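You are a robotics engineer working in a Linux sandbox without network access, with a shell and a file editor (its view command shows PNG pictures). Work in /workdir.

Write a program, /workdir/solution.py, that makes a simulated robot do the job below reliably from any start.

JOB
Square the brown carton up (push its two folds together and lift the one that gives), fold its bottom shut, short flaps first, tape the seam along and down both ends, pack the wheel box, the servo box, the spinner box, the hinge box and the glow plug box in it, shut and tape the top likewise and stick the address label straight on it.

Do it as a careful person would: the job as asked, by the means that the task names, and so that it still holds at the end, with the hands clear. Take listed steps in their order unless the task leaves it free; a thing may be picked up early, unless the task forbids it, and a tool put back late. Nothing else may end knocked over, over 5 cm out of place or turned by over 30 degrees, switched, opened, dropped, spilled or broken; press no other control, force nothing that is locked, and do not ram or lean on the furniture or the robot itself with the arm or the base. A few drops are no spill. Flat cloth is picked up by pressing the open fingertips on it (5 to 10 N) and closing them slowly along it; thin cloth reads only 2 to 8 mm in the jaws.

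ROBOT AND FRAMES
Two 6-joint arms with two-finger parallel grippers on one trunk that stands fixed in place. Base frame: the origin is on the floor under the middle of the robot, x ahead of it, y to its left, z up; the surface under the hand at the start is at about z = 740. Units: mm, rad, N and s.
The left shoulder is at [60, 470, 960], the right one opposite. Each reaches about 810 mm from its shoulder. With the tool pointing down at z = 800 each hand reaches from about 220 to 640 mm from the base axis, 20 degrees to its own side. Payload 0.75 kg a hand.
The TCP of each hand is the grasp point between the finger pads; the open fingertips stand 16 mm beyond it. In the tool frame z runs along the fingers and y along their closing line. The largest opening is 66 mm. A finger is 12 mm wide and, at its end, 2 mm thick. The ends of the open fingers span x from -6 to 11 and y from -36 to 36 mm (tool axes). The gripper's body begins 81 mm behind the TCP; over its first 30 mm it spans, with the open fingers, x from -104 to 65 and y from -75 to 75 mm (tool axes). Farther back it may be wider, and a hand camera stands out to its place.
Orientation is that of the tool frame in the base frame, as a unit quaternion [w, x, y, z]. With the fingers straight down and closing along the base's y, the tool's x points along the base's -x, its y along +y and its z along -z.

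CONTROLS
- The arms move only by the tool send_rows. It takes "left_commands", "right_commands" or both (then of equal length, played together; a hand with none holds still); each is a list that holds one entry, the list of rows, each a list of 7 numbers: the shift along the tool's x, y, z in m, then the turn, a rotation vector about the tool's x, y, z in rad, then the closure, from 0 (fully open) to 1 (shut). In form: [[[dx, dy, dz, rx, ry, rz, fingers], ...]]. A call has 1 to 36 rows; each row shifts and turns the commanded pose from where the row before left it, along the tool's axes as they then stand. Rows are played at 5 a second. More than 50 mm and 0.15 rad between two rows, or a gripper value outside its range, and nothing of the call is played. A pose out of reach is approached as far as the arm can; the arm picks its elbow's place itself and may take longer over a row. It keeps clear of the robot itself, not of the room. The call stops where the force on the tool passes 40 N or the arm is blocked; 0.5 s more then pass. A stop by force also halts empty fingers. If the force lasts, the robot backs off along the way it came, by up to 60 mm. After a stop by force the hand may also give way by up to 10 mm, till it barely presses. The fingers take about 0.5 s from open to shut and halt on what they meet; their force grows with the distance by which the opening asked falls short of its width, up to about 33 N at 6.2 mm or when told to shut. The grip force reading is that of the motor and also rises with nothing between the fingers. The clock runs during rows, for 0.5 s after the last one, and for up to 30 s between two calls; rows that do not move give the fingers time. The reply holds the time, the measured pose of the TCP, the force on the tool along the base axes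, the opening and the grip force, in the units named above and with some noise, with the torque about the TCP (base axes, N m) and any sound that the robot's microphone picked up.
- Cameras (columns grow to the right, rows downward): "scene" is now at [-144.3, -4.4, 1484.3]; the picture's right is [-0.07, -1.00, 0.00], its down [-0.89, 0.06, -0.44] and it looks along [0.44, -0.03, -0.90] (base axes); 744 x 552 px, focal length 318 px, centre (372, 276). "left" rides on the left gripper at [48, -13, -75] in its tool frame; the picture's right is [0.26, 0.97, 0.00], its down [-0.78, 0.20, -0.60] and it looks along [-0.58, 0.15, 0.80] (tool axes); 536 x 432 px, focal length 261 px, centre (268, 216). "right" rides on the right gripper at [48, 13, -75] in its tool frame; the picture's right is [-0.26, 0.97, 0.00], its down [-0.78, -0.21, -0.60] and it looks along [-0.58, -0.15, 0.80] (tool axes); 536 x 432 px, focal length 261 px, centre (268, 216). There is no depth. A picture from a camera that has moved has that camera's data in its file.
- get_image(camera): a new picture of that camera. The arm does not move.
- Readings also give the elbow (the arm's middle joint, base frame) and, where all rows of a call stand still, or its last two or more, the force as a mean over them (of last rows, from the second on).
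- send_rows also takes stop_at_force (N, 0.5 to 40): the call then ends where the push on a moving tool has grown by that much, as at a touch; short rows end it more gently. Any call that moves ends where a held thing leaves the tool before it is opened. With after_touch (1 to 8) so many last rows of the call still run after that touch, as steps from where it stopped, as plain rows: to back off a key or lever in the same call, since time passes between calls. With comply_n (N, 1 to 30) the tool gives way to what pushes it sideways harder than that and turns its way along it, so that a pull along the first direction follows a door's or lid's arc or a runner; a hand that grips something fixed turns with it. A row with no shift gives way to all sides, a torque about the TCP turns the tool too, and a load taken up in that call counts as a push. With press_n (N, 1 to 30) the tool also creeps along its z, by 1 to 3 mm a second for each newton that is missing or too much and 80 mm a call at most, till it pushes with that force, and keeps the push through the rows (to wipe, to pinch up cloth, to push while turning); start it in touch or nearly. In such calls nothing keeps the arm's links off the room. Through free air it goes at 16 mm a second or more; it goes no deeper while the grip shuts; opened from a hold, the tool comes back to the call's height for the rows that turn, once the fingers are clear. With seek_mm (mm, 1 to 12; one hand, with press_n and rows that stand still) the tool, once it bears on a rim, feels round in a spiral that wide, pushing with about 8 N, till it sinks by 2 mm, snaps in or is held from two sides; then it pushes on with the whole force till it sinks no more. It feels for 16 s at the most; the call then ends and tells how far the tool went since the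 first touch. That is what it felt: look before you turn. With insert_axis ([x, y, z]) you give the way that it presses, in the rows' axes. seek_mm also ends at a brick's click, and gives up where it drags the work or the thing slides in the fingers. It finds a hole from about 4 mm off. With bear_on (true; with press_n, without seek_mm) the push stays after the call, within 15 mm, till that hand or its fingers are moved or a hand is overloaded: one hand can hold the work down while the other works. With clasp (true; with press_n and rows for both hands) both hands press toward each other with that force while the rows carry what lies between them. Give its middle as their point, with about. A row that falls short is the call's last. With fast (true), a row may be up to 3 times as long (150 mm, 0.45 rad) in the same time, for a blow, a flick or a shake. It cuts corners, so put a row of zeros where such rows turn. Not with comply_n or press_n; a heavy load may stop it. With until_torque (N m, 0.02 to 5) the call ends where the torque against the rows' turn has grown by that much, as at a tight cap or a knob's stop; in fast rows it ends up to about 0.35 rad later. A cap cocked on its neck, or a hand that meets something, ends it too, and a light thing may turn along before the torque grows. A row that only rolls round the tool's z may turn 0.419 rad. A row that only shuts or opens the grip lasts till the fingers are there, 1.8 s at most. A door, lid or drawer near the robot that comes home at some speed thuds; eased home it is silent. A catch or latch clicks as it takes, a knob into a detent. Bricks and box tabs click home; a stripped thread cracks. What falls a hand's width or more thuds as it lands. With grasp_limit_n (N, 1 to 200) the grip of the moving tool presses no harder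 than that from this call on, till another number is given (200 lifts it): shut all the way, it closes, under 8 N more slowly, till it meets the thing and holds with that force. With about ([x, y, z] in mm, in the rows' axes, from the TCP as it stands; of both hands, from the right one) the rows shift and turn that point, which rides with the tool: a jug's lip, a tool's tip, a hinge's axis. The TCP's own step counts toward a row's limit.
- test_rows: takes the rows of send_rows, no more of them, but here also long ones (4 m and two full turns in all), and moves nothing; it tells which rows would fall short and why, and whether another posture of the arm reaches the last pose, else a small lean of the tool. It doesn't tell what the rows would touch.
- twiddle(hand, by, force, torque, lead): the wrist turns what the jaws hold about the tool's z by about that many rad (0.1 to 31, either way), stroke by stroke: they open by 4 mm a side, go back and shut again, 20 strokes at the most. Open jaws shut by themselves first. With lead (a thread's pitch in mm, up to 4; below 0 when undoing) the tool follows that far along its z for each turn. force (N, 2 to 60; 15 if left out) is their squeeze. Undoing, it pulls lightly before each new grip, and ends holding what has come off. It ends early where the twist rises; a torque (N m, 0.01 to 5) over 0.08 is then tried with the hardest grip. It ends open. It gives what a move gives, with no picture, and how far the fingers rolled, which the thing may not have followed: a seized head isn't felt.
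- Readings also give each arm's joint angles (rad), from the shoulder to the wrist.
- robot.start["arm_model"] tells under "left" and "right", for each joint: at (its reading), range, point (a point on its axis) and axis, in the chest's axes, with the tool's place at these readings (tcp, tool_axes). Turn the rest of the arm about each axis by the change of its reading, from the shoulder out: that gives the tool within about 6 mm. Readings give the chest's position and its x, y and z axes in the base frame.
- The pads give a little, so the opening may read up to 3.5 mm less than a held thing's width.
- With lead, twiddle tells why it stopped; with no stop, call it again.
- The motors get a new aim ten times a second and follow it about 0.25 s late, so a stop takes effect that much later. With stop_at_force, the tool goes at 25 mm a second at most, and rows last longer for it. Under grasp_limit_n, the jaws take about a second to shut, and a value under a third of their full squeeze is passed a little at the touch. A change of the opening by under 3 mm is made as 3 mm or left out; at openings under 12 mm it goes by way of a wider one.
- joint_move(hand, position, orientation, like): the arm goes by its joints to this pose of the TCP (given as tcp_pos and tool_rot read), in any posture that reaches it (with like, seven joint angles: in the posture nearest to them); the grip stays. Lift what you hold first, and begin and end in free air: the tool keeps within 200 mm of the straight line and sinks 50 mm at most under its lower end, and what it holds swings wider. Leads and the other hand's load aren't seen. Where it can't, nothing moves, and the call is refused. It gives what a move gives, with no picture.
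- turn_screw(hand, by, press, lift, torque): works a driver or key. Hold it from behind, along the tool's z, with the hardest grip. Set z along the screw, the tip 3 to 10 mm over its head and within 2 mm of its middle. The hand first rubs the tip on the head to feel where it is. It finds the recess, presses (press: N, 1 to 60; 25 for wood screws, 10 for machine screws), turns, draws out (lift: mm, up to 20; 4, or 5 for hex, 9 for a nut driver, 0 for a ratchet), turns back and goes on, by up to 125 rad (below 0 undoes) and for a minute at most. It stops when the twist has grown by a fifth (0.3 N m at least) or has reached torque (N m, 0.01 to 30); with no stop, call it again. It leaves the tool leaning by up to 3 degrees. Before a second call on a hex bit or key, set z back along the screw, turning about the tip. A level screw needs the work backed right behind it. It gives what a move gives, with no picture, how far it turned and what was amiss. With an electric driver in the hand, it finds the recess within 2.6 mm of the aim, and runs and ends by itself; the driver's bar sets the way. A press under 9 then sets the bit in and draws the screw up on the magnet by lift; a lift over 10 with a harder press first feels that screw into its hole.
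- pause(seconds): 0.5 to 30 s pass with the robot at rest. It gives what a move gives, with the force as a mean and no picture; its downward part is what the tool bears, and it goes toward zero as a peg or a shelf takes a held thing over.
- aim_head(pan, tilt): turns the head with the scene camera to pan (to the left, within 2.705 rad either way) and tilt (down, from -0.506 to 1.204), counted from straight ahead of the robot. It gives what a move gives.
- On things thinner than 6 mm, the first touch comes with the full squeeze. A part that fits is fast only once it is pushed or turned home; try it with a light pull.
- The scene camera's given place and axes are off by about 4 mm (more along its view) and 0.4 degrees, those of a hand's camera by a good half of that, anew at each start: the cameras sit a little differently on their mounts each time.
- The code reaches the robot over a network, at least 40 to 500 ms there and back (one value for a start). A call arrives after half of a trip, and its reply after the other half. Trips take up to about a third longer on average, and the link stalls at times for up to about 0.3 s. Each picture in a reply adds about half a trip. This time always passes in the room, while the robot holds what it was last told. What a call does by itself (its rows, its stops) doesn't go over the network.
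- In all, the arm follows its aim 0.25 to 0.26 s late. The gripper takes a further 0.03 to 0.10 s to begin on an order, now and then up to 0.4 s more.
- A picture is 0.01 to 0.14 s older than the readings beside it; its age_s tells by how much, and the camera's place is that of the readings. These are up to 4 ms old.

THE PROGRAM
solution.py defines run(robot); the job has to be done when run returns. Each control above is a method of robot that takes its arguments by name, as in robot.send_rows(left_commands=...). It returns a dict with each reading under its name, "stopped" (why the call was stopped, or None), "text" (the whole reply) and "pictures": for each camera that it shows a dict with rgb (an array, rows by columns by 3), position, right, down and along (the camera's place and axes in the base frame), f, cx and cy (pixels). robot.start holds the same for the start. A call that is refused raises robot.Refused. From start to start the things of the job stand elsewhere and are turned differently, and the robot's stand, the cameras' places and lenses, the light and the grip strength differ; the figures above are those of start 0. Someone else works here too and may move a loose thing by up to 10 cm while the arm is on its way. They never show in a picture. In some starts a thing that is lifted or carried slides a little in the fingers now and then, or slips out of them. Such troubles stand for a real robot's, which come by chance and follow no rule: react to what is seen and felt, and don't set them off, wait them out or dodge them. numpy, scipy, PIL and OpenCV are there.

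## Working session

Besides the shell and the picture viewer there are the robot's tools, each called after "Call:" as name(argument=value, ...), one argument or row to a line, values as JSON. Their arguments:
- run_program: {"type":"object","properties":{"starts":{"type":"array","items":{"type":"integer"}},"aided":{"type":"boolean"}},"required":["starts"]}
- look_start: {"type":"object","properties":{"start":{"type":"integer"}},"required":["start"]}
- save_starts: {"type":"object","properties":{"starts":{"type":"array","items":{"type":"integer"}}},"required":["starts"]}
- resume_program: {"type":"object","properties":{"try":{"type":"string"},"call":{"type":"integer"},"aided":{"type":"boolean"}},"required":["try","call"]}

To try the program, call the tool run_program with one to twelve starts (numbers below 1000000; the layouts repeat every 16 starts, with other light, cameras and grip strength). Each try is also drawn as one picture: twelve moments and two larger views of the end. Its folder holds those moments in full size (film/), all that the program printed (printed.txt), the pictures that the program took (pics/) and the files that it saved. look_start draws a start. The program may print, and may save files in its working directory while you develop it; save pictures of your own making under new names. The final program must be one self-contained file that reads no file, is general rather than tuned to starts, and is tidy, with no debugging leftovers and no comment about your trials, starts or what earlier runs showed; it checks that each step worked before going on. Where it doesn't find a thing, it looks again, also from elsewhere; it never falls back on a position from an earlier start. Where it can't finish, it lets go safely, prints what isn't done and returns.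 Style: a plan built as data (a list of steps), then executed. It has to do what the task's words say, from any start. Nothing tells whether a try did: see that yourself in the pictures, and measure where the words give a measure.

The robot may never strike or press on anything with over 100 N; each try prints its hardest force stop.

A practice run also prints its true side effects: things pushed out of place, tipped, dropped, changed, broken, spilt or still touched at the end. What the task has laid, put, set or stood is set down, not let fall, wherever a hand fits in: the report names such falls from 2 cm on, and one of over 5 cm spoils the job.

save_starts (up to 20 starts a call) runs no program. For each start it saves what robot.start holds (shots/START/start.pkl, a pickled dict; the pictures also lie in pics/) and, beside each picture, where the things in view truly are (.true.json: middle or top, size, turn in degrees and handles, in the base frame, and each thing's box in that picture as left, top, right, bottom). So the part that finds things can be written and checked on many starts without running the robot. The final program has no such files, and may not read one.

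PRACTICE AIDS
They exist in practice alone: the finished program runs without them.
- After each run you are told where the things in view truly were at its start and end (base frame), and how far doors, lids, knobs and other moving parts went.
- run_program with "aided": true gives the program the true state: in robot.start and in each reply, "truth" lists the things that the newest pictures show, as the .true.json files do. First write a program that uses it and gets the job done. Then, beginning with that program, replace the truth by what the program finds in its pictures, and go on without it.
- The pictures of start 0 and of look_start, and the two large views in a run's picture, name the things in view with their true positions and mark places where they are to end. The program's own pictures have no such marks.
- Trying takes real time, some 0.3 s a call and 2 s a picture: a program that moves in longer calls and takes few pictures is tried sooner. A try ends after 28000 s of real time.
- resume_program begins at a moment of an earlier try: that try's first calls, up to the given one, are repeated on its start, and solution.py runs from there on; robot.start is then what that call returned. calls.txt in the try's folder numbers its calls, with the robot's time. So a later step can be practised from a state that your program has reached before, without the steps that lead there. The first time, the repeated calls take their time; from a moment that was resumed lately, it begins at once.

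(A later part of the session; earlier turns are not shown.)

```bash
cd /workdir; cat src/50_carton.py
```

```text
# ---------------------------------------------------------------- squaring the carton up

TIP = vec(2.5, 0, 17)  # the middle of the shut fingertips in the tool frame
PUSH = 32  # the force reading in N at which the folds are pressed together hard enough

# The angle at the left fold, how far the tips press in (inf: by the whole push), the share of the sideways shift, speed.
OPENING = [(2, -8, 0, 40), (2, -8, 0, 40), (2, np.inf, 0, 25), (2, np.inf, 0, 25), (17, np.inf, 0, 40),
           (17, np.inf, 0, 40), (25, 9, 0, 80), (35, 5, 0, 80), (45, 3, 0, 80), (60, 2, 0.4, 80), (75, 2, 0.9, 80),
           (90, 2, 1, 80)]
# Card springs back, so it is then bent on past square by raising the left fold about the bottom right one.
OVERBENDING = [0, 10, 20, 30, 40, 46]


def opening_keys(carton):
    start = deg(carton.corner)
    return OPENING if start < 8 else [(start, -8, 0, 40), (start, 6, 0, 30)] + [k for k in OPENING if k[0] > start + 5]


@motion(BOTH, 0, shared=choices(offset=(0, -18, 18, -34, 34)), facing=(1, -1), skew=(0, -15, 15))
def push_on_the_folds(cell, arm, offset, skew, facing, level=0, deepest=12):
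    """The shut hands feel for the bench beside the folds, push the folds together, raise the right one and bend the
    carton on. The level corrects a hand's height; deepest is how far the tips press in."""
    carton = cell.carton
    frame = carton.base @ pose((0, (WIDTH * np.cos(carton.corner) - LENGTH) / 2, 0))
    shift = np.clip(apply(frame, LENGTH / 2 * Y)[1] - max(-85, cell.mat[1, 3] - 70), -50, 110)

    def tip(left, right):
        y, z, tilt = left if arm is cell.left else right
        along = rot_z(rad(skew)) @ vec(0, arm.sign * np.sin(rad(tilt)), -np.cos(rad(tilt)))
        return frame @ tool_at(vec(offset, y, z + level), tool_axes(along, x=facing * heading(rad(skew))),
                               TIP + 2 * arm.sign * facing * Y)

    def opened(angle, press, share):
        press = min(press, deepest)
        fold = vec(-share * shift - WIDTH * np.cos(rad(angle)), CARD + WIDTH * np.sin(rad(angle)))
        push = press * unit(vec(LENGTH - share * shift, CARD) - fold) + (0, 2 * (angle < 20))
        return tip((LENGTH - share * shift - press, np.interp(angle, (17, 30, 45), (3.2, 6, 11)),
                    np.interp(angle, (60, 90), (31, 43))), (*(fold + push), np.interp(angle, (45, 90), (40, 55))))

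    def bent(angle, out=0, up=0):
        return tip((LENGTH * np.cos(rad(angle)) + 1.5 + out - shift, LENGTH * np.sin(rad(angle)) + 17.5 + up,
                    np.interp(angle, (0, 20), (45, 60))), (-1.5 - out - shift, WIDTH + 4.5 + 0.6 * up, 60))

    side, rise = -WIDTH * np.cos(carton.corner) - 12, WIDTH * np.sin(carton.corner)
    heights = ([(60, 60), (-10, -7), (12, 34), (9, 18)] if carton.corner < rad(8) else
               [(z, z + rise) for z in (60, 7, 7, 7)])
    run = [tip((LENGTH + 12, left, 31), (side, right, 40)) for left, right in heights]
    run += [opened(*key[:3]) for key in opening_keys(carton)]
    run += [bent(angle) for angle in OVERBENDING + OVERBENDING[-2:0:-1]]
    return run + [bent(2, 3, -4), bent(0, 20, 6), bent(0, 50, 46)]


def square_up(cell):
    """The carton gives only if it is pushed firmly and at the height of its creases, to a millimetre or two."""
    def revise(arm, **changes):
        option = {**ways[arm].option, **changes}
        ways[arm] = ways[arm]._replace(option=option, run=push_on_the_folds.make(cell, arm, **option))

    def play(first, last, dwell=0):
        cell.move(legs(ways, first, last), speeds[first:last], dwell=dwell)
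        return last

    if cell.attempt:
        make_room(cell)
    (left, right), ways = cell.arms, cell.approach(push_on_the_folds)
    speeds = [60] * 4 + [key[3] for key in opening_keys(cell.carton)] + [50, 50, 50, 70, 70, 70]
    done = play(1, 2, dwell=2)
    if cell.carton.corner < rad(8):
        for arm in cell.arms:
            corner = apply(arm.at, TIP + 2 * arm.sign * ways[arm].option['facing'] * Y)
            log('   touch', corner[2] - BENCH)
            revise(arm, level=np.clip(corner[2] - BENCH - 2.2, -10, 8))
        done = play(done, 4, dwell=1)
        revise(right, level=ways[right].option['level'] + right.goal[2, 3] - right.at[2, 3] - 1)
        deepest, missing = 0, 12
        while missing > 3 and deepest < 24:
            deepest += missing / 3
            for arm in cell.arms:
                revise(arm, deepest=deepest)
            done = play(done, 7, dwell=1) - 1
            missing = PUSH + 1.5 * cell.attempt - max(norm(left.force), norm(right.force))
        done = play(done, 13)
        log('   excess', gap(left.at, right.at)[0] - gap(left.goal, right.goal)[0])
        if gap(left.at, right.at)[0] > gap(left.goal, right.goal)[0] + 26:
            raise Mishap('the carton does not give')
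    play(done, len(speeds))
    middle = np.mean([apply(way.run[-2], TIP) for way in ways.values()], 0)
    middle -= ways[left].option['offset'] * cell.carton.base[:3, 0]
    cell.carton = Carton('lying', (*middle[:2], cell.carton.plan[2]), rad(86))
    cell.wait(16)
    cell.move(legs(ways, len(speeds)), speed=85)


def is_squared(cell):
    return cell.see_carton(*(cell.carton.but(corner=corner) for corner in (1.1, 0.7, 0.35, FLAT))).corner > rad(78)


@motion('right', 0, facing=(1, -1), tilt=(0, -12), turn=(0, 90))
def nudge_of_the_flat_carton(cell, _, offset, travel, facing, tilt, turn):
    axes = tool_axes(np.tan(rad(tilt)) * Y - Z, x=facing * heading(rad(turn)))
    edge = -(LENGTH + WIDTH) / 2 - 2 - 7 * bool(turn)
    return [cell.carton.base @ tool_at(vec(offset, edge + y, z), axes, TIP)
            for y, z in ((-12, 70), (-12, 4), (travel, 4), (travel - 10, 70))]


def nudged(carton, offset, travel):
    """The flat carton after a push on its right edge, some way from the middle."""
    share = travel / (offset ** 2 + 120 ** 2)
    return carton.but(plan=plan_of(carton.base @ pose(120 ** 2 * share * Y, rot_z(offset * share))))


def needed_nudge(cell):
    """The push that gives both hands room at the flat carton's folds, or None if they have it."""
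    def cost(nudge):
        supposed = cell.supposing(boxes={}, carton=nudged(cell.carton, **nudge))
        return supposed.weigh(push_on_the_folds)[0] + nudge['travel'] / 15 + 40 * max(0, -supposed.carton.plan[2] - 0.05)

    if cell.carton.corner > FLAT or cost({'offset': 0, 'travel': 0}) < 22:
        return None
    return min((nudge for _, nudge in choices(offset=(-90, -45, 0), travel=(40, 70, 100))), key=cost)


def nudge_carton(cell, nudge):
    ways = cell.approach(nudge_of_the_flat_carton, **nudge)
    cell.move(legs(ways, 1, 2), speed=80)
    cell.settle(cell.right)
    cell.move(legs(ways, 2), speed=[50, 120])
    cell.carton = nudged(cell.carton, **nudge)
    cell.park()
    cell.see_carton()


# ---------------------------------------------------------------- moving the carton

@motion('right', 44, tilt=(15, 25, 35), lag=(10, 17), swerve=(20, 10, 30), facing=(1, -1))
def lift_by_the_flap(cell, _, tilt, lag, swerve, facing):
    """The hand pinches the upper flap at the lying carton's mouth and tips it up about its far lower edge."""
    carton, place = cell.carton, cell.taping_place
    side = WIDTH / 2 * heading(carton.corner)
    edge, pinch = side + vec(0, CARD, -126), -side + vec(10, -CARD / 2, 110)
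    first, last = apply(carton.frame, edge), apply(carton.but(stance='bottom up', plan=place).frame, edge)
    last -= 24 * heading(place[2] - rad(105))  # the flap bends and slides in the fingers, and lets the carton run ahead
    room = cell.mat[0, 3] + LEAFLET_FOOT - first[0]

    def raised(angle, lift):
        share = ramp(angle, np.interp(room, (20, 70), (8, 28)), 85)
        yaw = rot_z(carton.plan[2] + share * (place[2] - PI / 2 - carton.plan[2]))
        held = tool_at(first + share * (last - first) + lift * Z, yaw @ rot_y(rad(angle)) @ LYING, edge)
        hand = yaw @ rot_y(rad(np.clip(angle, tilt, 90 - lag)))
        return pose(apply(held, pinch), hand @ tool_axes(heading(rad(swerve)), y=facing * Z))

    grasp, end = raised(0, 0), raised(90, 0)
    return ([shifted(grasp, -50 * grasp[:3, 2]), grasp] + [raised(angle, 10) for angle in range(15, 91, 15)]
            + [end, shifted(end, -45 * end[:3, 2])])


def stand_up(cell):
    if cell.carton.stance != 'lying':
        return shift_carton(cell, cell.taping_place)
    arm, ways = cell.right, cell.approach(lift_by_the_flap)
    cell.move(legs(ways, 1, 2), speed=80)
    cell.pinch('flap', {arm: 7.5}, 6.5)
    cell.move(legs(ways, 2, -1), speed=[150] * 6 + [50])
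    cell.carton = cell.carton.but(stance='bottom up', plan=cell.taping_place, flaps=(0, 0, 0, 0))
    cell.grip({arm: 36})
    cell.move(legs(ways, -1))


def stands_at(cell, place):
    return norm(cell.carton.plan[:2] - place[:2]) < 22 and abs(wrap(cell.carton.plan[2] - place[2])) < rad(9)


def is_stood_up(cell):
    fallen = cell.carton.but(stance='lying', plan=cell.carton.plan - (0, 0, PI / 2))
    return cell.see_carton(*[fallen] * (cell.carton.stance != 'lying')).stance != 'lying' and stands_at(cell, cell.taping_place)


@motion(BOTH, 40, facing=(1, -1), lean=(0, 15, -15, 30, -30))
def carry_by_the_flaps(cell, arm, place, facing, lean):
    """Both hands pinch the upright short flaps and slide the carton to a place."""
    def pinch(frame, up=0):
        axes = rot_z(cell.carton.corner - PI / 2) @ tool_axes(-Z - np.tan(rad(lean)) * Y, y=facing * X)
        return frame @ pose((-arm.sign * (LENGTH + CARD) / 2, 0, 108 + up), axes)

    first, last = cell.carton.frame, cell.carton.but(plan=place).frame
    return ([pinch(first, 55), pinch(first)] + [pinch(blend(first, last, k / 4), 4) for k in range(5)]
            + [pinch(last), pinch(last, 55)])


def shift_carton(cell, place):
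    ways = cell.approach(carry_by_the_flaps, place=place)
    cell.move(legs(ways, 1, 2), speed=100)
    cell.pinch('flaps', dict.fromkeys(cell.arms, 7.5), 6.5)
    cell.move(legs(ways, 2, -1), speed=80)
    cell.carton = cell.carton.but(plan=place)
    cell.grip(dict.fromkeys(cell.arms, 30))
    cell.move(legs(ways, -1))


def bring_to_taping(cell):
    shift_carton(cell, cell.taping_place)


def is_at_taping(cell):
    cell.see_carton()
    return stands_at(cell, cell.taping_place)


# The share of the way, the roll, the height of the grip, the hands' tilt, how far they press, the speed.
TURNING = [(0, 0, 152, 33, -45, 0), (0, 0, 108, 33, -8, 100), (0, 0, 108, 33, 10, 30), (0, 0, 108, 33, 10, 30),
           (0.1, 0, 170, 25, 10, 100), (0.2, 20, 200, 20, 10, 100), (0.3, 50, 205, 12, 10, 120),
           (0.4, 90, 205, 0, 10, 120), (0.5, 130, 205, -12, 10, 120), (0.7, 160, 200, -22, 10, 120),
           (0.9, 180, 160, -28, 10, 120), (1, 180, 108, -33, 10, 100), (1, 180, 80, -33, 10, 40),
           (1, 180, 80, -33, -12, 30)]
DIAGONAL = np.arctan2(WIDTH / 2 + CARD, LENGTH / 2 + CARD)


@motion(BOTH, FULL_OPENING, shared=choices(direction=(1, -1)), steeper=(0, 6, 12))
def roll_over(cell, arm, direction, steeper):
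    """Open fingers take two opposite corners between them, and roll the carton over about that diagonal."""
    first, last = cell.carton.plan - (0, 0, DIAGONAL), cell.packing_place + (0, 0, DIAGONAL)
    out, run = -arm.sign * X, []
    for share, roll, height, tilt, press, _ in TURNING:
        frame = on_bench(*(first + share * (last - first))) @ pose(height * Z, rot_x(direction * rad(roll)))
        axes = tool_axes(-Z * np.tan(rad(tilt + steeper * (share == 0))) - out, x=Z)
        run.append(frame @ tool_at((107.4 - press) * out - arm.sign * 12.4 * Y, axes,
                                   TIP + np.interp(tilt, (-10, 10), (-8.5, 8.5)) * X))
    return run + [shifted(run[-1], -70 * run[-1][:3, 2])]


def turn_over(cell):
    if cell.carton.stance == 'upright':
        return shift_carton(cell, cell.packing_place)
    cell.move(legs(cell.approach(roll_over), 1), speed=[key[5] for key in TURNING[1:]] + [80])
    cell.carton = Carton('upright', cell.packing_place, PI - cell.carton.corner)


def is_upright(cell):
    unturned = Carton('bottom up', cell.taping_place, flaps=[PI / 2] * 4)
    return cell.see_carton(unturned).stance == 'upright' and stands_at(cell, cell.packing_place)


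# ---------------------------------------------------------------- the flaps

SHORT, LONG = [1, 3], [0, 2]

# The flap's angle, the fingertip's distance from its crease and from its middle, the hand's outward tilt and width.
SHORT_FOLD = [(0, 60, 8, 15, 30), (20, 60, 8, 15, 30), (40, 60, 8, 16, 30), (60, 60, 10, 20, 30), (75, 58, 14, 22, 30),
              (90, 56, 18, 22, 22), (110, 55, 25, 17, 14), (130, 55, 25, 13, 14), (145, 55, 25, 8, 14),
              (160, 55, 25, 3, 14), (172, 55, 25, 0, 14)]


def on_flap(out, angle, radius, off=0):
    """A point off a flap's outer face in the carton's frame, given the side it is on and its fold in degrees."""
    hinge = out * (LENGTH / 2, WIDTH / 2, 0) + (SHORT_HINGE if out[0] else LONG_HINGE) * Z
    c, s = np.cos(rad(angle)), np.sin(rad(angle))
    return hinge + radius * (c * Z - s * out) + (CARD + off) * (c * out + s * Z)


def leading_edge(tilt, angle, facing):
    """The edge of the fingertips that meets a flap which is folded by an angle, with the hand tilted outward."""
    return TIP + 8.5 * facing * np.interp(tilt + angle, (80, 100), (1, -1)) * X


def with_flaps(carton, which, angle):
    flaps = carton.flaps.copy()
    flaps[which] = rad(angle)
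    return carton.but(flaps=flaps)


@motion(BOTH, 30, side=(1, -1), lean=(22, 29))
def short_fold(cell, arm, deepest, side, lean):
    """The fingers go astride a short flap and push it with the outer one's pad, for on their slippery ends the open
    carton would shear away. They take it so far down that it springs back no higher than level."""
    out, start = -arm.sign * X, max(0, deg(cell.carton.flaps[SHORT].min()))

    def pad(angle, radius, aside, tilt, width, off=0):
        axes = tool_axes(np.tan(rad(lean)) * side * Y - Z - np.tan(rad(tilt)) * out, x=-side * Y)
        point = on_flap(out, np.clip(angle, start, deepest), radius, off) + aside * side * Y
        return cell.carton.frame @ tool_at(point, axes, TIP + (8.5, width / 2 * np.sign(axes[:, 1] @ out), 0))

    folding = [pad(*key) for key in SHORT_FOLD]
    astride = pad(*SHORT_FOLD[0], off=11)
    return [shifted(astride, 45 * Z), astride] + folding + folding[-2:4:-1] + [shifted(folding[5], 70 * Z)]


def fold_short_flaps(cell, deepest, hold):
    ways, count = cell.approach(short_fold, deepest=deepest), 2 + len(SHORT_FOLD)
    widths = [short_fold.width] + [key[4] for key in SHORT_FOLD]
    cell.move(legs(ways, 1, count), speed=[90] + [55] * 9 + [40] * 2, widths=dict.fromkeys(ways, widths))
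    cell.wait(hold)
    cell.carton = with_flaps(cell.carton, SHORT, 92)
    cell.move(legs(ways, count), speed=90)


def short_flaps_are_in(cell, *_):
    missed = (with_flaps(cell.carton, which, 5) for which in (SHORT[:1], SHORT[1:], SHORT))
    return cell.see_carton(*missed).flaps[SHORT].min() > rad(55)


@motion(BOTH, 0, facing=(1, -1), tilt=(3, 10, 18), lean=(0, -10, -20))
def long_fold(cell, arm, facing, tilt, lean):
    out = arm.sign * Y
    start = min(deg(cell.carton.flaps[0 if arm is cell.right else 2]), 30)
    keys = [(start, 100, 30), (start, 62, 20)]
    keys += [(start + share * (60 - start), 60 - 8 * share, 0) for share in (0, 0.25, 0.5, 0.75, 1)]
    keys += [(80, 48, 0), (106, 50, 0), (45, 55, 15), (20, 100, 25)]
    tilt, lean = (40 - tilt, lean) if arm is cell.right else (22 - tilt / 2, 45 + lean)
    axes = tool_axes(-Z - np.tan(rad(tilt)) * out - np.tan(rad(lean)) * X, x=-facing * out)
    return [cell.carton.frame @ tool_at(on_flap(out, *key), axes, leading_edge(tilt, key[0], facing)) for key in keys]


def fold_long_flaps(cell):
    ways = cell.approach(long_fold)
    cell.move(legs(ways, 1, -2), speed=[100, 60] + [50] * 4 + [40] * 2)
    cell.wait(15)
    cell.carton = with_flaps(cell.carton, LONG, 52)
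    cell.move(legs(ways, -2), speed=[80, 120])


def long_flaps_are_in(cell):
    return cell.see_carton().flaps[LONG].min() > rad(40)


@motion(BOTH, 0, lean=(28, 22, 34, 40))
def push_outward(cell, arm, lean):
    out = -arm.sign * Y
    keys = [(0, 115, 22), (0, 58, 22), (0, 58, 4), (20, 58, 3), (40, 58, 2), (60, 58, 0), (80, 58, 0), (95, 58, 0),
            (95, 58, 0), (95, 58, 0), (70, 58, 0), (45, 62, 10), (15, 125, 10)]
    return [cell.carton.frame @ tool_at(
        on_flap(out, -angle, radius, -CARD - off),
        tool_axes(arm.sign * np.tan(rad(lean)) * X - Z - np.interp(angle, (60, 120), (0.16, 0)) * out, x=arm.sign * X),
        TIP) for angle, radius, off in keys]


def spread_long_flaps(cell):
    """Bends the long flaps outward, to make room for a hand in the carton."""
    cell.move(legs(cell.approach(push_outward), 1), speed=[80] * 6 + [40] * 3 + [100] * 3)
    cell.carton = with_flaps(cell.carton, LONG, -50)


def long_flaps_are_out(cell):
    return cell.see_carton(with_flaps(cell.carton, LONG, -10)).flaps[LONG].max() < rad(-36)
```

```bash
cd /workdir; cat src/40_cell.py src/60_tape.py src/90_plan.py
```

```text
# ---------------------------------------------------------------- the robot with what it knows of the bench

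HEAD_PAN, HEAD_TILT = -0.1, 0.9

# From where (x, y, z) a hand's camera looks at which point (x, y) of the mat, y toward the arm's own side, and
# the camera's roll in degrees. They differ so that every joint's zero shows.
OUTLOOKS = [(-110, 150, 290, 30, 50, -160), (-180, 330, 310, -90, 200, -140), (-40, 340, 230, -90, 90, -70),
            (-170, 190, 240, -10, 80, -50), (-130, 190, 280, -40, 190, 50), (-110, 120, 300, -50, 30, 80),
            (-170, 350, 270, 10, 200, 70), (-30, 380, 280, 10, 30, 120)]


class Cell(Body):
    """Looks for the things of the job and remembers where they are."""

    def __init__(self, robot):
        super().__init__(robot)
        self.mounts = {arm: View(robot.start['pictures'][arm.side], arm).mount for arm in self.arms}
        self.head_errors = np.zeros(6)
        self.greys = {}
        self.doubtful = self.mat = self.carton = self.gun = self.gun_place = self.label = self.label_on_top = None
        self.boxes = {}  # those on the bench: frame and size as they lie
        self.attempt = 0  # how often the present step has failed

    @property
    def taping_place(self):
        """Where the right arm can run the gun over the carton, clear of the leaflet and of the bench's front edge."""
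        return vec(np.clip(380, self.mat[0, 3] - 85, self.mat[0, 3] - 20), -92, rad(140))

    @property
    def packing_place(self):
        """Where the left arm can reach all over the carton's floor."""
        x, shoulder = np.clip(355, self.mat[0, 3] - 85, self.mat[0, 3] - 20), self.left.shoulder
        return vec(x, shoulder[1] - np.sqrt(540 ** 2 - (x - shoulder[0]) ** 2), rad(67))

    def leaflet(self, thickness):
        return block((0, -210, 0), (thickness, 210, 320), self.mat @ pose((LEAFLET_FOOT, 20, 0), rot_y(0.42)))

    def surroundings(self):
        known = super().surroundings()
        if self.mat is not None:
            known['leaflet'] = self.leaflet(80)
            known['wall'] = block((275, -1500, 0), (600, 1500, 1500), self.mat)
            known['side table'] = block((-400, -1400, 0), (300, -660, 110), self.mat)
        if self.carton:
            known['carton'] = self.carton.bounds
        if self.gun is not None and self.right.held != 'tape gun':
            known['gun handle'] = block((-58, -12, -GUN_HEIGHT), (80, 12, 18), self.gun)
            known['gun head'] = block((76, -46, -GUN_HEIGHT), (250, 82, 27), self.gun)
        if self.label is not None:
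            known['feeder'] = block(FEEDER[0, 0], FEEDER[0, -1], self.label)
            known['label'] = block(-LABEL_HALF - Z, LABEL_HALF + Z, self.label)
        for name, (frame, lie) in self.boxes.items():
            if name != self.left.held:
                known[name] = block(lie * (-0.5, -0.5, 0), lie * (0.5, 0.5, 1), frame)
        return known

    def look(self, arm=None):
        """A view from an arm's camera, or from the head."""
        camera, self.trail = arm.side if arm else 'scene', []
        picture = self.call('get_image', camera=camera)['pictures'][camera]
        centres, radii = zip(*(each.balls(each.joints) for each in self.arms))
        view = View(picture, arm, (np.vstack(centres), np.concatenate(radii)))
        if self.mat is not None:
            view.screens = (STAND, self.leaflet(20))
        if not arm:
            view.pose = view.placed(self.head_errors)
            view.doubtful = view.doubtful if self.doubtful is None else self.doubtful
        return view.balance(self.greys[camera]) if camera in self.greys else view

    def camera_at(self, arm, eye, target, roll):
        """The tool pose from which the hand's camera looks at a target."""
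        return pose(eye, tool_axes(target - eye, y=heading(roll))) @ inverse(self.mounts[arm])

    def park(self, *arms):
        """Takes empty hands up and to the sides, out of the head's view of the bench."""
        spots = {arm: [pose((330, -arm.sign * 420, 1080), tool_axes(-Z, x=x)) for x in (-X, arm.sign * Y, X)]
                 for arm in arms or self.arms if not arm.held and gap(arm.goal, pose((330, -arm.sign * 420, 1080)))[0] > 5}
        self.visit(spots)

    def hands_are_clear(self):
        return all(not arm.held and min(self.gaps(arm, arm.joints[None], None, self.obstacles(), ()).values()) > 30
                   for arm in self.arms)

    def find(self, name, finder, arm, near):
        """What a finder makes of the head's view; failing that, with the hands out of the way; failing that, of an
        arm's views from several sides of a point."""
        def views():
            yield self.look()
            self.park()
            yield self.look()
            toward = yaw_of(arm.shoulder - near)
            for turn in (0, 0.8, -0.8):
                eye = near + 130 * heading(toward + turn) + 300 * Z
                if not arm.held and self.visit({arm: [self.camera_at(arm, eye, near, toward + turn + roll)
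                                                      for roll in (PI, 2, -2, 0)]}, {arm: FULL_OPENING}):
                    yield self.look(arm)

        for view in views():
            found = finder(view)
            if found is not None:
                return found
        raise Trouble(f'the {name} is not to be seen')

    def see_carton(self, *others):
        """Finds the carton, which is about as it is taken to be, or in one of some other states."""
        self.carton = self.find('carton', lambda view: find_carton(view, (self.carton, *others)),
                                self.right, self.carton.base[:3, 3])
        return self.carton

    def carton_stays(self):
        """Whether the carton is still where it was last seen; if not, it is found again."""
        seen = self.carton.fitted(self.look())
        distance, angle = gap(seen.frame, self.carton.frame)
        if seen.support > 0.55 and distance < 7 and angle < 0.07:
            return True
        self.park()
        self.see_carton()
        return False

    def box_in(self, view, name, region):
        if self.carton:
            view.doubtful = np.maximum(view.doubtful, view.covered_by(self.carton.shape, 3))
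        return find_box(view, name, region, self.mat)

    def see_box(self, name, view=None):
        region = self.mat @ pose((60, 200, 0)), (260, 420)
        self.boxes[name] = (view and self.box_in(view, name, region)) or self.find(
            name, lambda seen: self.box_in(seen, name, region), self.left, apply(self.mat, (0, 380, 0)))

    def see_gun(self):
        def anywhere(view):
            found = (find_gun(view, (self.mat @ pose((60, y, 0)), (230, 170))) for y in (-440, -600, -250, -60))
            return next((frame for frame in found if frame is not None), None)

        self.gun = self.find('tape gun', anywhere, self.right, apply(self.mat, (90, -440, 0)))

    def see_label(self):
        region = self.mat @ pose((120, -320, 0)), (170, 100)
        self.label = self.find('label', lambda view: find_label(view, region), self.right, region[0][:3, 3])

    def approach(self, action, stays=None, **details):
        """Swings to the start of the best ways and looks whether the thing to be handled (the carton, unless another
        look is given) stays where it was. Plans anew if not. Returns the ways, with their runs brought up to date."""
        for _ in range(3):
            ways, self.trail = self.choose(action, **details), []
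            self.swing(ways, dict.fromkeys(ways, action.width))
            if (stays or self.carton_stays)():
                ways = {arm: way._replace(run=action.make(self, arm, **way.option)) for arm, way in ways.items()}
                if all(arm.ways(way.run) for arm, way in ways.items()):
                    return ways
        raise Trouble(f'the {action.touched[0]} keeps turning up elsewhere')


def survey(cell):
    """Finds the mat and the flat carton, and calibrates the cameras and arms by them."""
    for arm in cell.arms:
        cell.anchor(arm)
    cell.call('aim_head', pan=HEAD_PAN, tilt=HEAD_TILT)
    cell.park()
    scene = cell.look()
    cell.greys['scene'] = bench_grey([scene])
    cell.mat = find_mat(scene.balance(cell.greys['scene']))
    cell.carton = Carton('lying', plan_of(cell.mat), FLAT)
    if cell.carton.sought(scene).support < 0.5:
        raise Trouble('the flat carton is not to be seen')
    cell.carton = cell.carton.sought(scene)
    views = []
    for x, y, z, to_x, to_y, roll in OUTLOOKS:
        x = max(x, 235 - cell.mat[0, 3])  # nearer than that, a hand would meet its own shoulder
        spots = {arm: [cell.camera_at(arm, apply(cell.mat, (x, -arm.sign * y, z)),
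                                      apply(cell.mat, (to_x, -arm.sign * to_y, 0)), -arm.sign * rad(roll))]
                 for arm in cell.arms}
        views += [cell.look(arm) for arm in cell.visit(spots)]
    for arm in cell.arms:
        cell.greys[arm.side] = bench_grey([view for view in views if view.arm is arm])
    views = [scene] + [view.balance(cell.greys[view.arm.side]) for view in views]
    cell.mat, errors, agreeing = calibrate(views, cell.mat, cell.carton.plan)
    if agreeing['scene'] < 80 or min(agreeing[arm.side] for arm in cell.arms) < 400:
        raise Trouble('the cameras do not agree on the mat')
    cell.head_errors = errors['scene']
    for arm in cell.arms:
        arm.errors = errors[arm.side]
    cell.park()


def find_things(cell):
    """Finds the things of the job, and notes what else looks like card to the head."""
    scene = cell.look()
    cell.see_carton()
    for name in BOXES:
        cell.see_box(name, scene)
    cell.see_gun()
    cell.gun_place = cell.gun
    cell.see_label()
    drawings = (cardlike(scene) > 0.3) & (scene.covered_by(cell.carton.shape, 4) == 0)
    drawings &= scene.covered_by(apply(cell.leaflet(20)[0], SIGNS * cell.leaflet(20)[1])[None]) > 0
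    cell.doubtful = np.float32(cv2.dilate(np.uint8(drawings), np.ones((7, 7), np.uint8)))
# ---------------------------------------------------------------- taping

GUN_BALLS = np.array([(-45, 0, 0, 20), (-15, 0, 0, 20), (15, 0, 0, 20), (50, 0, 0, 24), (131, 27, 0, 58),
                      (180, 0, 0, 36), (210, -18, 0, 32), (235, -30, 0, 28)], float)

# The roller's way in the carton's frame: along the seam, height, and the gun's forward lean in degrees.
# It lies inside the carton by as much as the soft arm needs to press the tape on.
TO_THE_FIRST_END = [(-160, 20, 0), (-140, 4, 0), (-134, 11, 0)]
ONTO_THE_TOP = [(-102, 66, 0), (-104, 76, 0), (-104, 76, 0), (-100, 51, 0), (-90, 51, 5), (-75, 51, 10), (-50, 51, 15)]
ALONG_THE_SEAM = [(0, 51, 20), (50, 51, 25), (90, 52, 30), (108, 54, 35), (130, 64, 45), (144, 76, 60), (141, 68, 70)]
TO_THE_SECOND_END = [(136, 45, 76), (128, 45, 76)]
CUTTING = [(112, 11, 55), (122, 11, 40), (135, 11, 32), (165, 11, 32), (190, 26, 20)]
RETURNING = [(170, 135, 20), (-160, 135, 0)]
SKETCH = (TO_THE_FIRST_END[1:2] + ONTO_THE_TOP[::6] + ALONG_THE_SEAM[3:4] + TO_THE_SECOND_END[:1] + [(100, 18, 76)]
          + CUTTING[2:] + RETURNING)
DRIFTS = (8, 15, 0)  # guesses at how far the leaning gun's weight bends the roller aside, unseen by the motors

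# Where the tape has to show.
SEAM_SPOTS = grid(range(-95, 96, 19), [0], LONG_HINGE + CARD)
END_SPOTS = np.array([(LENGTH / 2 + CARD, 0, LONG_HINGE - depth) for depth in (9, 18, 27, 36)])


def gun_at(frame, along, height, lean):
    return frame @ tool_at(vec(along, 0, height), np.column_stack([-Z, -X, Y]) @ rot_z(rad(lean)), ROLLER)


def gun_ready(carton):
    """Where the gun hangs nose down beside the carton."""
    return gun_at(carton.base, -160, 215, 0)


def strip(carton, keys, drift=0):
    """The gun's poses along part of a strip. Low down it leans less, to keep the hand above the robot's stand."""
    return [gun_at(carton.frame @ pose(-drift * np.sin(rad(lean)) * Y), along, height,
                   min(lean, np.interp(carton.frame[2, 3] + height - BENCH, (40, 98), (64, 76))))
            for along, height, lean in keys]


def raising(cell, roll, swivel):
    """The gun's poses as it is tipped up on its nose, so that it does not twist in the fingers, and then lifted.
    A little roll and swivel at the outset lead the wrist past its limits."""
    end, yaw, nose = gun_ready(cell.carton), yaw_of(cell.gun[:3, 0]), apply(cell.gun, NOSE)
    poses = [tool_at(nose - 54 * share * heading(yaw),
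                     rot_z(yaw + share * rad(swivel)) @ rot_y(share * PI / 4) @ rot_x(rad(roll) * (1 - share ** 2)), NOSE)
             for share in np.linspace(0, 1, 4)]
    yaw += rad(swivel)
    first, last, turn = apply(poses[-1], HELD_AT), apply(end, HELD_AT), (yaw_of(end[:3, 2]) - yaw) % (2 * PI)
    too_far = cell.right.outward(cell.gun) * max(0, norm((cell.gun[:3, 3] - cell.right.shoulder)[:2]) - 350)
    for share, dip, rise, drawn_in in ((0, 53, 0.3, 0.6), (0.15, 58, 0.6, 1), (0.3, 65, 0.9, 1), (0.45, 70, 1, 0.7),
                                       (0.6, 75, 1, 0.4), (0.8, 85, 1, 0.2), (1, 90, 1, 0)):
        place = first + (last - first) * (share ** 1.5, share ** 1.5, rise) - drawn_in * too_far
        poses.append(tool_at(place, rot_z(yaw + share * turn) @ rot_y(rad(dip)), HELD_AT))
    return poses


def gun_grasp(tilt):
    return tool_at(HELD_AT - 19 * Z, tool_axes((np.sin(rad(tilt)), 0, -np.cos(rad(tilt))), y=-Y), 17 * Z)


@motion('right', 50, ('gun handle', 'gun head', 'carton'), tilt=(30, 37, 23), roll=(0, 5, 9), swivel=(10, 30))
def work_with_the_gun(cell, _, tilt, roll, swivel):
    """From where the hand looks at the gun, where it grasps it, how it lifts it, and a sketch of the taping."""
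    run = [gun @ gun_grasp(tilt) for gun in raising(cell, roll, swivel) + strip(cell.carton, SKETCH)]
    return [shifted(run[0], cell.gun[:3, :3] @ by) for by in ((-50, -15, 125), (-5, -roll, 60))] + run


def take_gun(cell):
    arm = cell.right

    def gun_stays():
        before = cell.gun
        cell.gun = find_gun(cell.look(arm), (before @ pose(ROLL_MIDDLE), (120, 120)))
        if cell.gun is None:
            cell.gun = before
            cell.see_gun()
        distance, angle = gap(before, cell.gun)
        return distance < 20 and angle < 0.15

    if arm.held:
        cell.put_back(arm)
    cell.see_gun()
    way = cell.approach(work_with_the_gun, gun_stays)[arm]
    cell.move({arm: way.run[1]})
    cell.settle(arm)
    cell.move({arm: way.run[2]}, speed=90, dwell=1)
    cell.pinch('handle', {arm: 22}, 5)
    home = cell.supposing(gun=cell.gun_place).weigh(
        work_with_the_gun._replace(options=choices(tilt=[way.option['tilt']], roll=(0, 5, 9), swivel=(10, 30))))[1]
    arm.hold('tape gun', gun_grasp(way.option['tilt']), GUN_BALLS, (home[arm] if home else way).run[12:0:-1])
    cell.move({arm: way.run[3:13]}, speed=[100] * 3 + [150] * 7)
    cell.make_sure_of(arm)


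def holds_gun(cell):
    """Whether the head sees the gun in the hand, sitting so that it can be worked; notes how it sits there."""
    arm = cell.right
    if not arm.held:
        return False
    view = cell.look()
    view.balls, view.doubtful = [part[:-len(GUN_BALLS)] for part in view.balls], np.zeros_like(view.doubtful)
    gun = find_held_gun(view, arm.at @ inverse(arm.grasp))
    log('   gun', gun is not None and (apply(arm.grasp @ inverse(arm.at) @ gun, ROLLER) - ROLLER, deg(turn_of(arm.grasp @ inverse(arm.at) @ gun))))
    if gun is None:
        return False
    grasp = inverse(gun) @ arm.at
    way_back = [p @ inverse(arm.grasp) @ grasp for p in arm.way_back]
    arm.grasp, arm.way_back = grasp, way_back if arm.ways(way_back) else arm.way_back
    return bool(arm.ways([gun @ grasp for gun in strip(cell.carton, SKETCH)]))


@motion('left', FULL_OPENING, tilt=(50, 42, 34), facing=(1, -1))
def hold_on_both_flaps(cell, _, tilt, facing):
    axes = tool_axes(-Z - np.tan(rad(tilt)) * X, y=facing * Y)
    return [cell.carton.frame @ tool_at(vec(55, 0, z), axes, TIP - 8.5 * facing * X) for z in (112, 87, 26)]


@motion('left', 0, lean=(0.6, 0.9, 1.2))
def hold_beside_the_seam(cell, _, lean):
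    axes = tool_axes((-lean, 1, -1), x=Y)
    return [cell.carton.frame @ tool_at(vec(30, -56, z), axes, TIP - 8.5 * X) for z in (100, 34)]


def tape_seam(cell):
    """The left hand holds the flaps shut while the gun runs up one end, along the seam and down the other end.
    The fingers let the gun twist at little more than the force that the tape needs. So on each end the roller presses
    in by small steps until the tape is heard to take, and keeps pressing further in as it rolls."""
    (left, right), sag = cell.arms, np.zeros(3)

    def roll(keys, speed=35):
        guns = strip(cell.carton, keys, DRIFTS[cell.attempt])
        cell.move({right: [shifted(gun, -sag) @ right.grasp for gun in guns]}, speed)

    def press_on(steps, height, lean):
        girth = right.width
        for along in steps:
            roll([(along, height, lean)])
            if 'rip' in cell.heard or right.width > girth + 0.7:
                break
        return along

    if cell.attempt and not holds_gun(cell):
        take_gun(cell)
        if not holds_gun(cell):
            raise Trouble('the tape gun does not sit well in the hand')
    holding = cell.approach(hold_on_both_flaps)
    cell.settle(left)
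    cell.move(legs(holding, 1), speed=50)
    cell.carton = with_flaps(cell.carton, LONG, 90)
    view = cell.look()
    log('   shut', [(deg(c.flaps[LONG]).round(), round(c.support, 2)) for c in (with_flaps(cell.carton, k, 45).fitted(view) for k in ([], [0], [2]))])
    cell.move({right: gun_ready(cell.carton) @ right.grasp})
    roll(TO_THE_FIRST_END[:1], 120)
    cell.settle(right)
    roll(TO_THE_FIRST_END[1:], 70)
    roll([(press_on(range(-112, -79, 4), 11, 0) + 10, 52, 0)] + ONTO_THE_TOP)
    cell.move({left: shifted(left.goal, vec(0, 20, 60))})
    holding = cell.choose(hold_beside_the_seam)
    cell.swing(holding, {left: 0})
    cell.move(legs(holding, 1), speed=50)
    roll(ALONG_THE_SEAM, 45)
    seam = cell.carton.frame[:3, 0]
    sag = apply(right.at @ inverse(right.grasp), ROLLER) - apply(right.goal @ inverse(right.grasp), ROLLER)
    sag -= seam * (sag @ seam)
    roll(TO_THE_SECOND_END, 20)
    roll([(press_on(range(120, 87, -4), 45, 76) - 10, 11, 76)] + CUTTING, [35] * 4 + [60] * 2)
    cell.move(legs(holding, 0, 1))
    cell.park(left)
    sag = np.zeros(3)
    roll(RETURNING, 150)
    cell.move({right: gun_ready(cell.carton) @ right.grasp})
    cell.make_sure_of(right)


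def shows_tape(view, carton, spots):
    """Whether tape shows, by its redder colour, at those of some spots on the carton that are in view."""
    on, beside = (np.mean([view.at(apply(carton.frame, spots + y * Y), view.redness) for y in offsets], 0)
                  for offsets in ((-12, -7, 7, 12), (-54, -44, 44, 54)))
    seen = view.sees(apply(carton.frame, spots))
    log('   tape', (on / beside * 100 * seen).astype(int))
    return seen.any() and (on > 1.2 * beside)[seen].all()


def is_taped(cell):
    """Whether the head sees tape all along the seam and down the end that faces it."""
    return shows_tape(carton=cell.see_carton(), view=cell.look(), spots=np.vstack([SEAM_SPOTS, END_SPOTS]))


def hidden_end_is_taped(cell):
    arm, frame = cell.right, cell.carton.frame
    spots = END_SPOTS * (-1, 1, 1)
    target, eyes = apply(frame, spots[1]), apply(frame, [(-250, 70, 130), (-230, 100, 160), (-215, 130, 200)])
    if not cell.visit({arm: [cell.camera_at(arm, eye, target, yaw_of(target - eye) + roll)
                             for eye in eyes for roll in (0, 0.6, -0.6)]}, {arm: FULL_OPENING}):
        raise Trouble("no way is found to look at the carton's hidden end")
    return shows_tape(cell.look(arm), cell.carton, spots)


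def mend_tape(cell):
    """Tapes once more, if a first look has found the hidden end bare."""
    if cell.attempt:
        tape_seam(cell)
        return_gun(cell)


def return_gun(cell):
    if not cell.right.held and not gun_is_back(cell):
        take_gun(cell)
    if cell.right.held:
        holds_gun(cell)
        cell.put_back(cell.right)
    cell.park(cell.right)


def gun_is_back(cell):
    if cell.right.held:
        return False
    cell.see_gun()
    distance, angle = gap(cell.gun_place, cell.gun)
    return distance < 35 and angle < rad(20)
# ---------------------------------------------------------------- the plan

Step = namedtuple('Step', 'name act check details needed', defaults=[(), True])
TRIES = 3


def closing(end, deepest, hold):
    return [Step(f'fold the short {end} flaps', fold_short_flaps, short_flaps_are_in, (deepest, hold)),
            Step(f'fold the long {end} flaps', fold_long_flaps, long_flaps_are_in),
            Step(f'take the tape gun for the {end}', take_gun, holds_gun),
            Step(f'tape the {end}', tape_seam, is_taped),
            Step(f'put the tape gun back after the {end}', return_gun, gun_is_back, needed=False),
            Step(f"make sure of the {end} tape's hidden end", mend_tape, hidden_end_is_taped)]


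PLAN = [Step('survey the bench', survey, lambda cell: cell.head_errors.any()),
        Step('find the things', find_things, lambda cell: cell.doubtful is not None),
        Step('make room for the carton', make_room, has_room),
        Step('square the carton up', square_up, is_squared),
        Step('stand it bottom up', stand_up, is_stood_up),
        *closing('bottom', 172, 6),
        Step('turn the carton over', turn_over, is_upright),
        Step('spread its long flaps', spread_long_flaps, long_flaps_are_out),
        *(Step(f'pack the {name}', pack, is_packed, (name,)) for name in SLOTS),
        Step('bring the carton back for taping', bring_to_taping, is_at_taping),
        *closing('top', 155, 20),
        Step('take the label', take_label, holds_label),
        Step('stick it on', stick_label, label_is_on),
        Step('take the hands clear', Cell.park, Cell.hands_are_clear)]


def carry_out(cell, step):
    """Does a step and checks it, a few times if need be. Returns what was amiss in the end, or None."""
    for cell.attempt in range(TRIES):
        amiss = 'it has not worked'
        try:
            try:
                step.act(cell, *step.details)
            except Trouble as trouble:
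                amiss = str(trouble)
                if isinstance(trouble, Mishap):
                    cell.retrace()
                elif isinstance(trouble, Slip):
                    cell.withdraw()
            if step.check(cell, *step.details):
                return None
        except Trouble as trouble:
            amiss = str(trouble)
    return amiss


def let_go(cell):
    """Puts back what the hands hold and takes them clear, as far as that can be done."""
    for arm in cell.arms:
        try:
            if arm.held:
                cell.put_back(arm)
            cell.park(arm)
        except Trouble as trouble:
            print(f'The {arm.side} hand could not be taken clear: {trouble}.')


def run(robot):
    cell = Cell(robot)
    for number, step in enumerate(PLAN):
        amiss = carry_out(cell, step)
        if amiss:
            let_go(cell)
            print(f'Could not {step.name}: {amiss}.')
        if amiss and (step.needed or any(arm.held for arm in cell.arms)):
            print('Not done:', '; '.join(step.name for step in PLAN[number:]))
            return
```

```bash
cd /workdir; cat dev/harness.py; cat dev/x4.py; cat dev/x17.py; cat tools/sq2; cat tools/over
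```

```text
# ================= development harness =================
import pickle, builtins, base64, traceback, zlib, time, sys, types
np.set_printoptions(precision=1, suppress=True, linewidth=200)
def log(*a):
    with open('out.txt','a') as f: builtins.print(*a,file=f)
def register():
    m=sys.modules.setdefault('sol',types.ModuleType('sol'))
    for k,v in list(globals().items()):
        if isinstance(v,type) and v.__module__ in('<run_path>','__main__','sol'): v.__module__='sol'; setattr(m,k,v)
class Spy:
    def __init__(s,robot): s.r=robot; s.start=robot.start; s.Refused=robot.Refused; s.n=0; s.truth={}; s.k=0; s.t=0; s.step=''; s.last=robot.start
    def __getattr__(s,name):
        f=getattr(s.r,name)
        def g(**kw):
            r=f(**kw)
            if name!='test_rows': s.n+=1
            if 't' in r: s.t=r['t']; s.last=r
            if name=='get_image': s.truth={t['name']:t for t in r.get('truth',[])}; s.pic=r['pictures'][kw['camera']]
            extra=[l for l in r['text'].split('\n') if not l.startswith(('t:','left_','right_','left joints','right joints','chest','head','stops so','taken'))]
            if extra and name!='test_rows': log('     TEXT',s.n,[e[:200] for e in extra])
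            return r
        return g
VERB=[1]
_play=Body.play
def _p(self,tracks,widths=None):
    goals={a:a.true(t[-1]) for a,t in tracks.items()}
    try: _play(self,tracks,widths)
    finally:
      if VERB[0]: log(f'    m {self.robot.n:3d} {self.robot.t:4.0f}s',*[f"{a.side[0]}{g[:3,3].round().astype(int)} e{a.at[:3,3]-g[:3,3]} {deg(gap(a.at,g)[1]):.1f} F{vec(*self.robot.last[a.side+'_ft_force']).round().astype(int)} w{a.width} g{self.robot.last[a.side+'_grasp_force']:.0f}" for a,g in goals.items()])
Body.play=_p
_choose=Body.choose
def _c(self,action,**details):
    ways=_choose(self,action,**details); width,obstacles,make=action.width,self.obstacles(*action.touched),action.make
    for a,w in ways.items():
        g=self.gaps(a,w.track,width,obstacles,ways[self.other(a)].track if len(ways)>1 else [self.other(a).aim])
        log('   way',make.__name__,a.side[0],{k:(plan_of(v).round() if np.ndim(v)==2 else v) for k,v in w.option.items()},'cost %.1f'%w.cost,'slack %.2f q5 %.2f q3 %.2f'%(a.slack(w.track),np.abs(w.track[:,4]).min(),w.track[:,2].min()),{k:round(v) for k,v in g.items() if v<12 and k!='bench'})
    return ways
Body.choose=_c
def truth_line(T):
    s=' '.join(''.join(w[0] for w in n.split()[2:])+'='+str(int(t['now'])) for n,t in sorted(T.items()) if 'now' in t and 'brown' in n)
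    for n in('brown carton','brown carton inside'):
        if n in T: s+=f" {n[-3:]}{T[n].get('centre') or T[n].get('top')} {T[n]['yaw']} {T[n].get('tilt')}"
    return s
_look=Cell.look
def _l(self,arm=None):
    v=_look(self,arm); r=self.robot; r.k+=1; p=r.pic; cam=arm.side if arm else 'scene'
    if hasattr(r,'r') and r.step!='survey the bench' or not arm:
        f=f'v{r.k:03d}{cam[0]}'; cv2.imwrite(f+'.png',p['rgb'][:,:,::-1],[cv2.IMWRITE_PNG_COMPRESSION,1])
        pickle.dump(dict(pose=v.pose,f=p['f'],cx=p['cx'],cy=p['cy'],balls=v.balls,screens=v.screens,grey=self.greys.get(cam),truth=r.truth,step=r.step,call=r.n,mat=self.mat,at=[a.at for a in self.arms],grasp=[a.grasp for a in self.arms],
            carton=self.carton and (self.carton.stance,self.carton.plan,self.carton.corner,self.carton.flaps)),open(f+'.pkl','wb'))
        log('    look',f,r.n,truth_line(r.truth) if not arm else '')
    return v
Cell.look=_l
_see=Cell.see_carton
def _s(self,*o):
    c=_see(self,*o); log('   carton',c.stance,c.plan[:2].round(),'az %.0f corner %.0f'%(deg(c.plan[2]),deg(c.corner)),deg(c.flaps).round(),'sup %.2f'%c.support); return c
Cell.see_carton=_s
_init=Trouble.__init__
def _t(self,*a): log('  TROUBLE',*a); _init(self,*a)
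Trouble.__init__=_t
def save(cell,name,number=0):
    r=cell.robot; cell.robot=None; register()
    d=cell.doubtful; cell.doubtful=None if d is None else d.astype('u1')
    pickle.dump((r.n,number,r.k,cell),open(f'state_{name}.pkl','wb')); cell.robot=r; cell.doubtful=d
def begin(robot):
    if not STATE: return Cell(robot),0
    register(); S=robot.start; states=[pickle.loads(zlib.decompress(base64.b64decode(e[1]))) for e in STATE]
    def off(i):
        if 'right_tcp_pos' in S: return sum(norm(a.read_pose[:3,3]-S[a.side+'_tcp_pos']) for a in states[i][3].arms)
        return sum(abs(STATE[i][0].get(c,0)-p['f']) for c,p in (S.get('pictures') or {}).items())
    robot.n,number,robot.k,cell=states[min(range(len(states)),key=off)]; cell.robot=robot
    if cell.doubtful is not None: cell.doubtful=np.float32(cell.doubtful)
    for k,v in dict(trail=[],attempt=0,label_on_top=None,gun_place=cell.gun).items(): cell.__dict__.setdefault(k,v)
    for a in cell.arms:
        if not hasattr(a,'grasp'): a.hold(None)
        a.__dict__.setdefault('force',np.zeros(3))
    return cell,number
def steps(cell,first,last=99):
    for number,step in list(enumerate(PLAN))[first:last]:
        r=cell.robot; r.step=step.name; log(f'== {number} {step.name} (call {r.n}, {r.t:.0f}s, cpu {time.process_time():.0f})')
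        def check(*a,step=step):
            ok=step.check(*a)
            if not ok: log('  CHECK FAILED',step.name)
            return ok
        amiss=carry_out(cell,step._replace(check=check))
        if amiss: log('GAVE UP',step.name,amiss); let_go(cell)
        if amiss and step.needed: return False
        save(cell,f'{number+1:02d}',number+1)
    log('END',cell.robot.n,'%.0fs'%cell.robot.t); return True
def experiment(cell,number): steps(cell,number,LAST)
def run(robot):
    try: experiment(*begin(Spy(robot)))
    except Exception: log(traceback.format_exc())
_cal=calibrate
def calibrate(*a):
    r=_cal(*a); log('   agreeing',r[2],'head',r[1]['scene'][:3],deg(r[1]['scene'][3:])); return r
def peek(cell,arm,eye,target):
    eye,target=apply(cell.carton.frame,eye),apply(cell.carton.frame,target); az=yaw_of(target-eye)
    try:
        if cell.visit({arm:[cell.camera_at(arm,eye,target,az+r) for r in(0,PI,.5,-.5,2.5,-2.5,1.5,-1.5)]},{arm:66}): cell.look(arm)
        else: log('no peek',eye)
        cell.park(arm)
    except Trouble: pass
def experiment(cell,number):
    if not steps(cell,number,LAST) or LAST<99: return
    peek(cell,cell.left,(290,-20,110),(110,0,10)); peek(cell,cell.right,(-260,70,130),(-110,0,10))
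_mv=Body.move
def _m(self,routes,speed=150,widths=None,dwell=0):
    n=max(len(r) if isinstance(r,list) else 1 for r in routes.values())
    if len(routes)<2 or n<12 or np.size(speed)<2: return _mv(self,routes,speed,widths,dwell)
    for i in range(n): _mv(self,{a:r[i] for a,r in routes.items()},speed[i])
Body.move=_m
def experiment(cell,number): steps(cell,number,4)
#!/usr/bin/env python3
# squaring: right tip height above its touch level at first contact / last push; left the same; outcome
import sys,glob,re
for run in sys.argv[1:]:
  for d in sorted(glob.glob(f'/workdir/runs/{int(run):03d}_start*')):
    try: t=open(d+'/out.txt').read()
    except Exception: continue
    if '== 3 ' not in t: continue
    t=t.split('== 3 ')[1].split('== 4 ')[0]
    for part in t.split('CHECK FAILED'):
        M=[[list(map(float,re.findall(r'-?\d+\.?\d*',h))) for h in re.split(r' r\[',l.split('l[')[1])] for l in part.split('\n') if l.startswith('    m') and ' l[' in l and ' r[' in l]
        k=[i for i,m in enumerate(M) if m[0][2]<761 and m[1][2]<775]
        if len(k)<2 or 'push_on' not in part: continue
        z=lambda m,j:m[j][2]+m[j][5]
        P=[i for i in k[1:] if M[i][0][2]<757]
        if not P: continue
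        a,b,c=M[k[0]],M[P[0]],M[P[-1]]
        print(d[-11:],'R touch F%2d  first %.1f last %.1f'%(a[1][9],z(b,1)-z(a,1),z(c,1)-z(a,1)),'| L touch F%2d %.1f'%(a[0][9],z(c,0)-z(a,0)),'| push L%d R%d lag %d n%d'%(c[0][8],c[1][8],c[0][4]-c[1][4],len(P)),(re.findall(r'excess (\d+)',part) or [''])[-1],'TROUBLE' if 'TROUBLE' in part else '',(re.findall(r'corner (\d+)',part) or [''])[-1])
#!/bin/bash
# over RUN : failure overview
for d in /workdir/runs/$(printf %03d $1)_start*; do echo "## $(basename $d)"; awk '/^==/{h=$2" "$3" "$4" "$5; next} /TROUBLE|CHECK FAILED|GAVE UP|Traceback|Error|^END|   gun |   held|   on |   tape/{print "  ["h"]" $0}' $d/out.txt | sed 's/array//g; s/  */ /g' | grep -v "${V:-XXXX}" | cut -c1-${W:-170}; done
```

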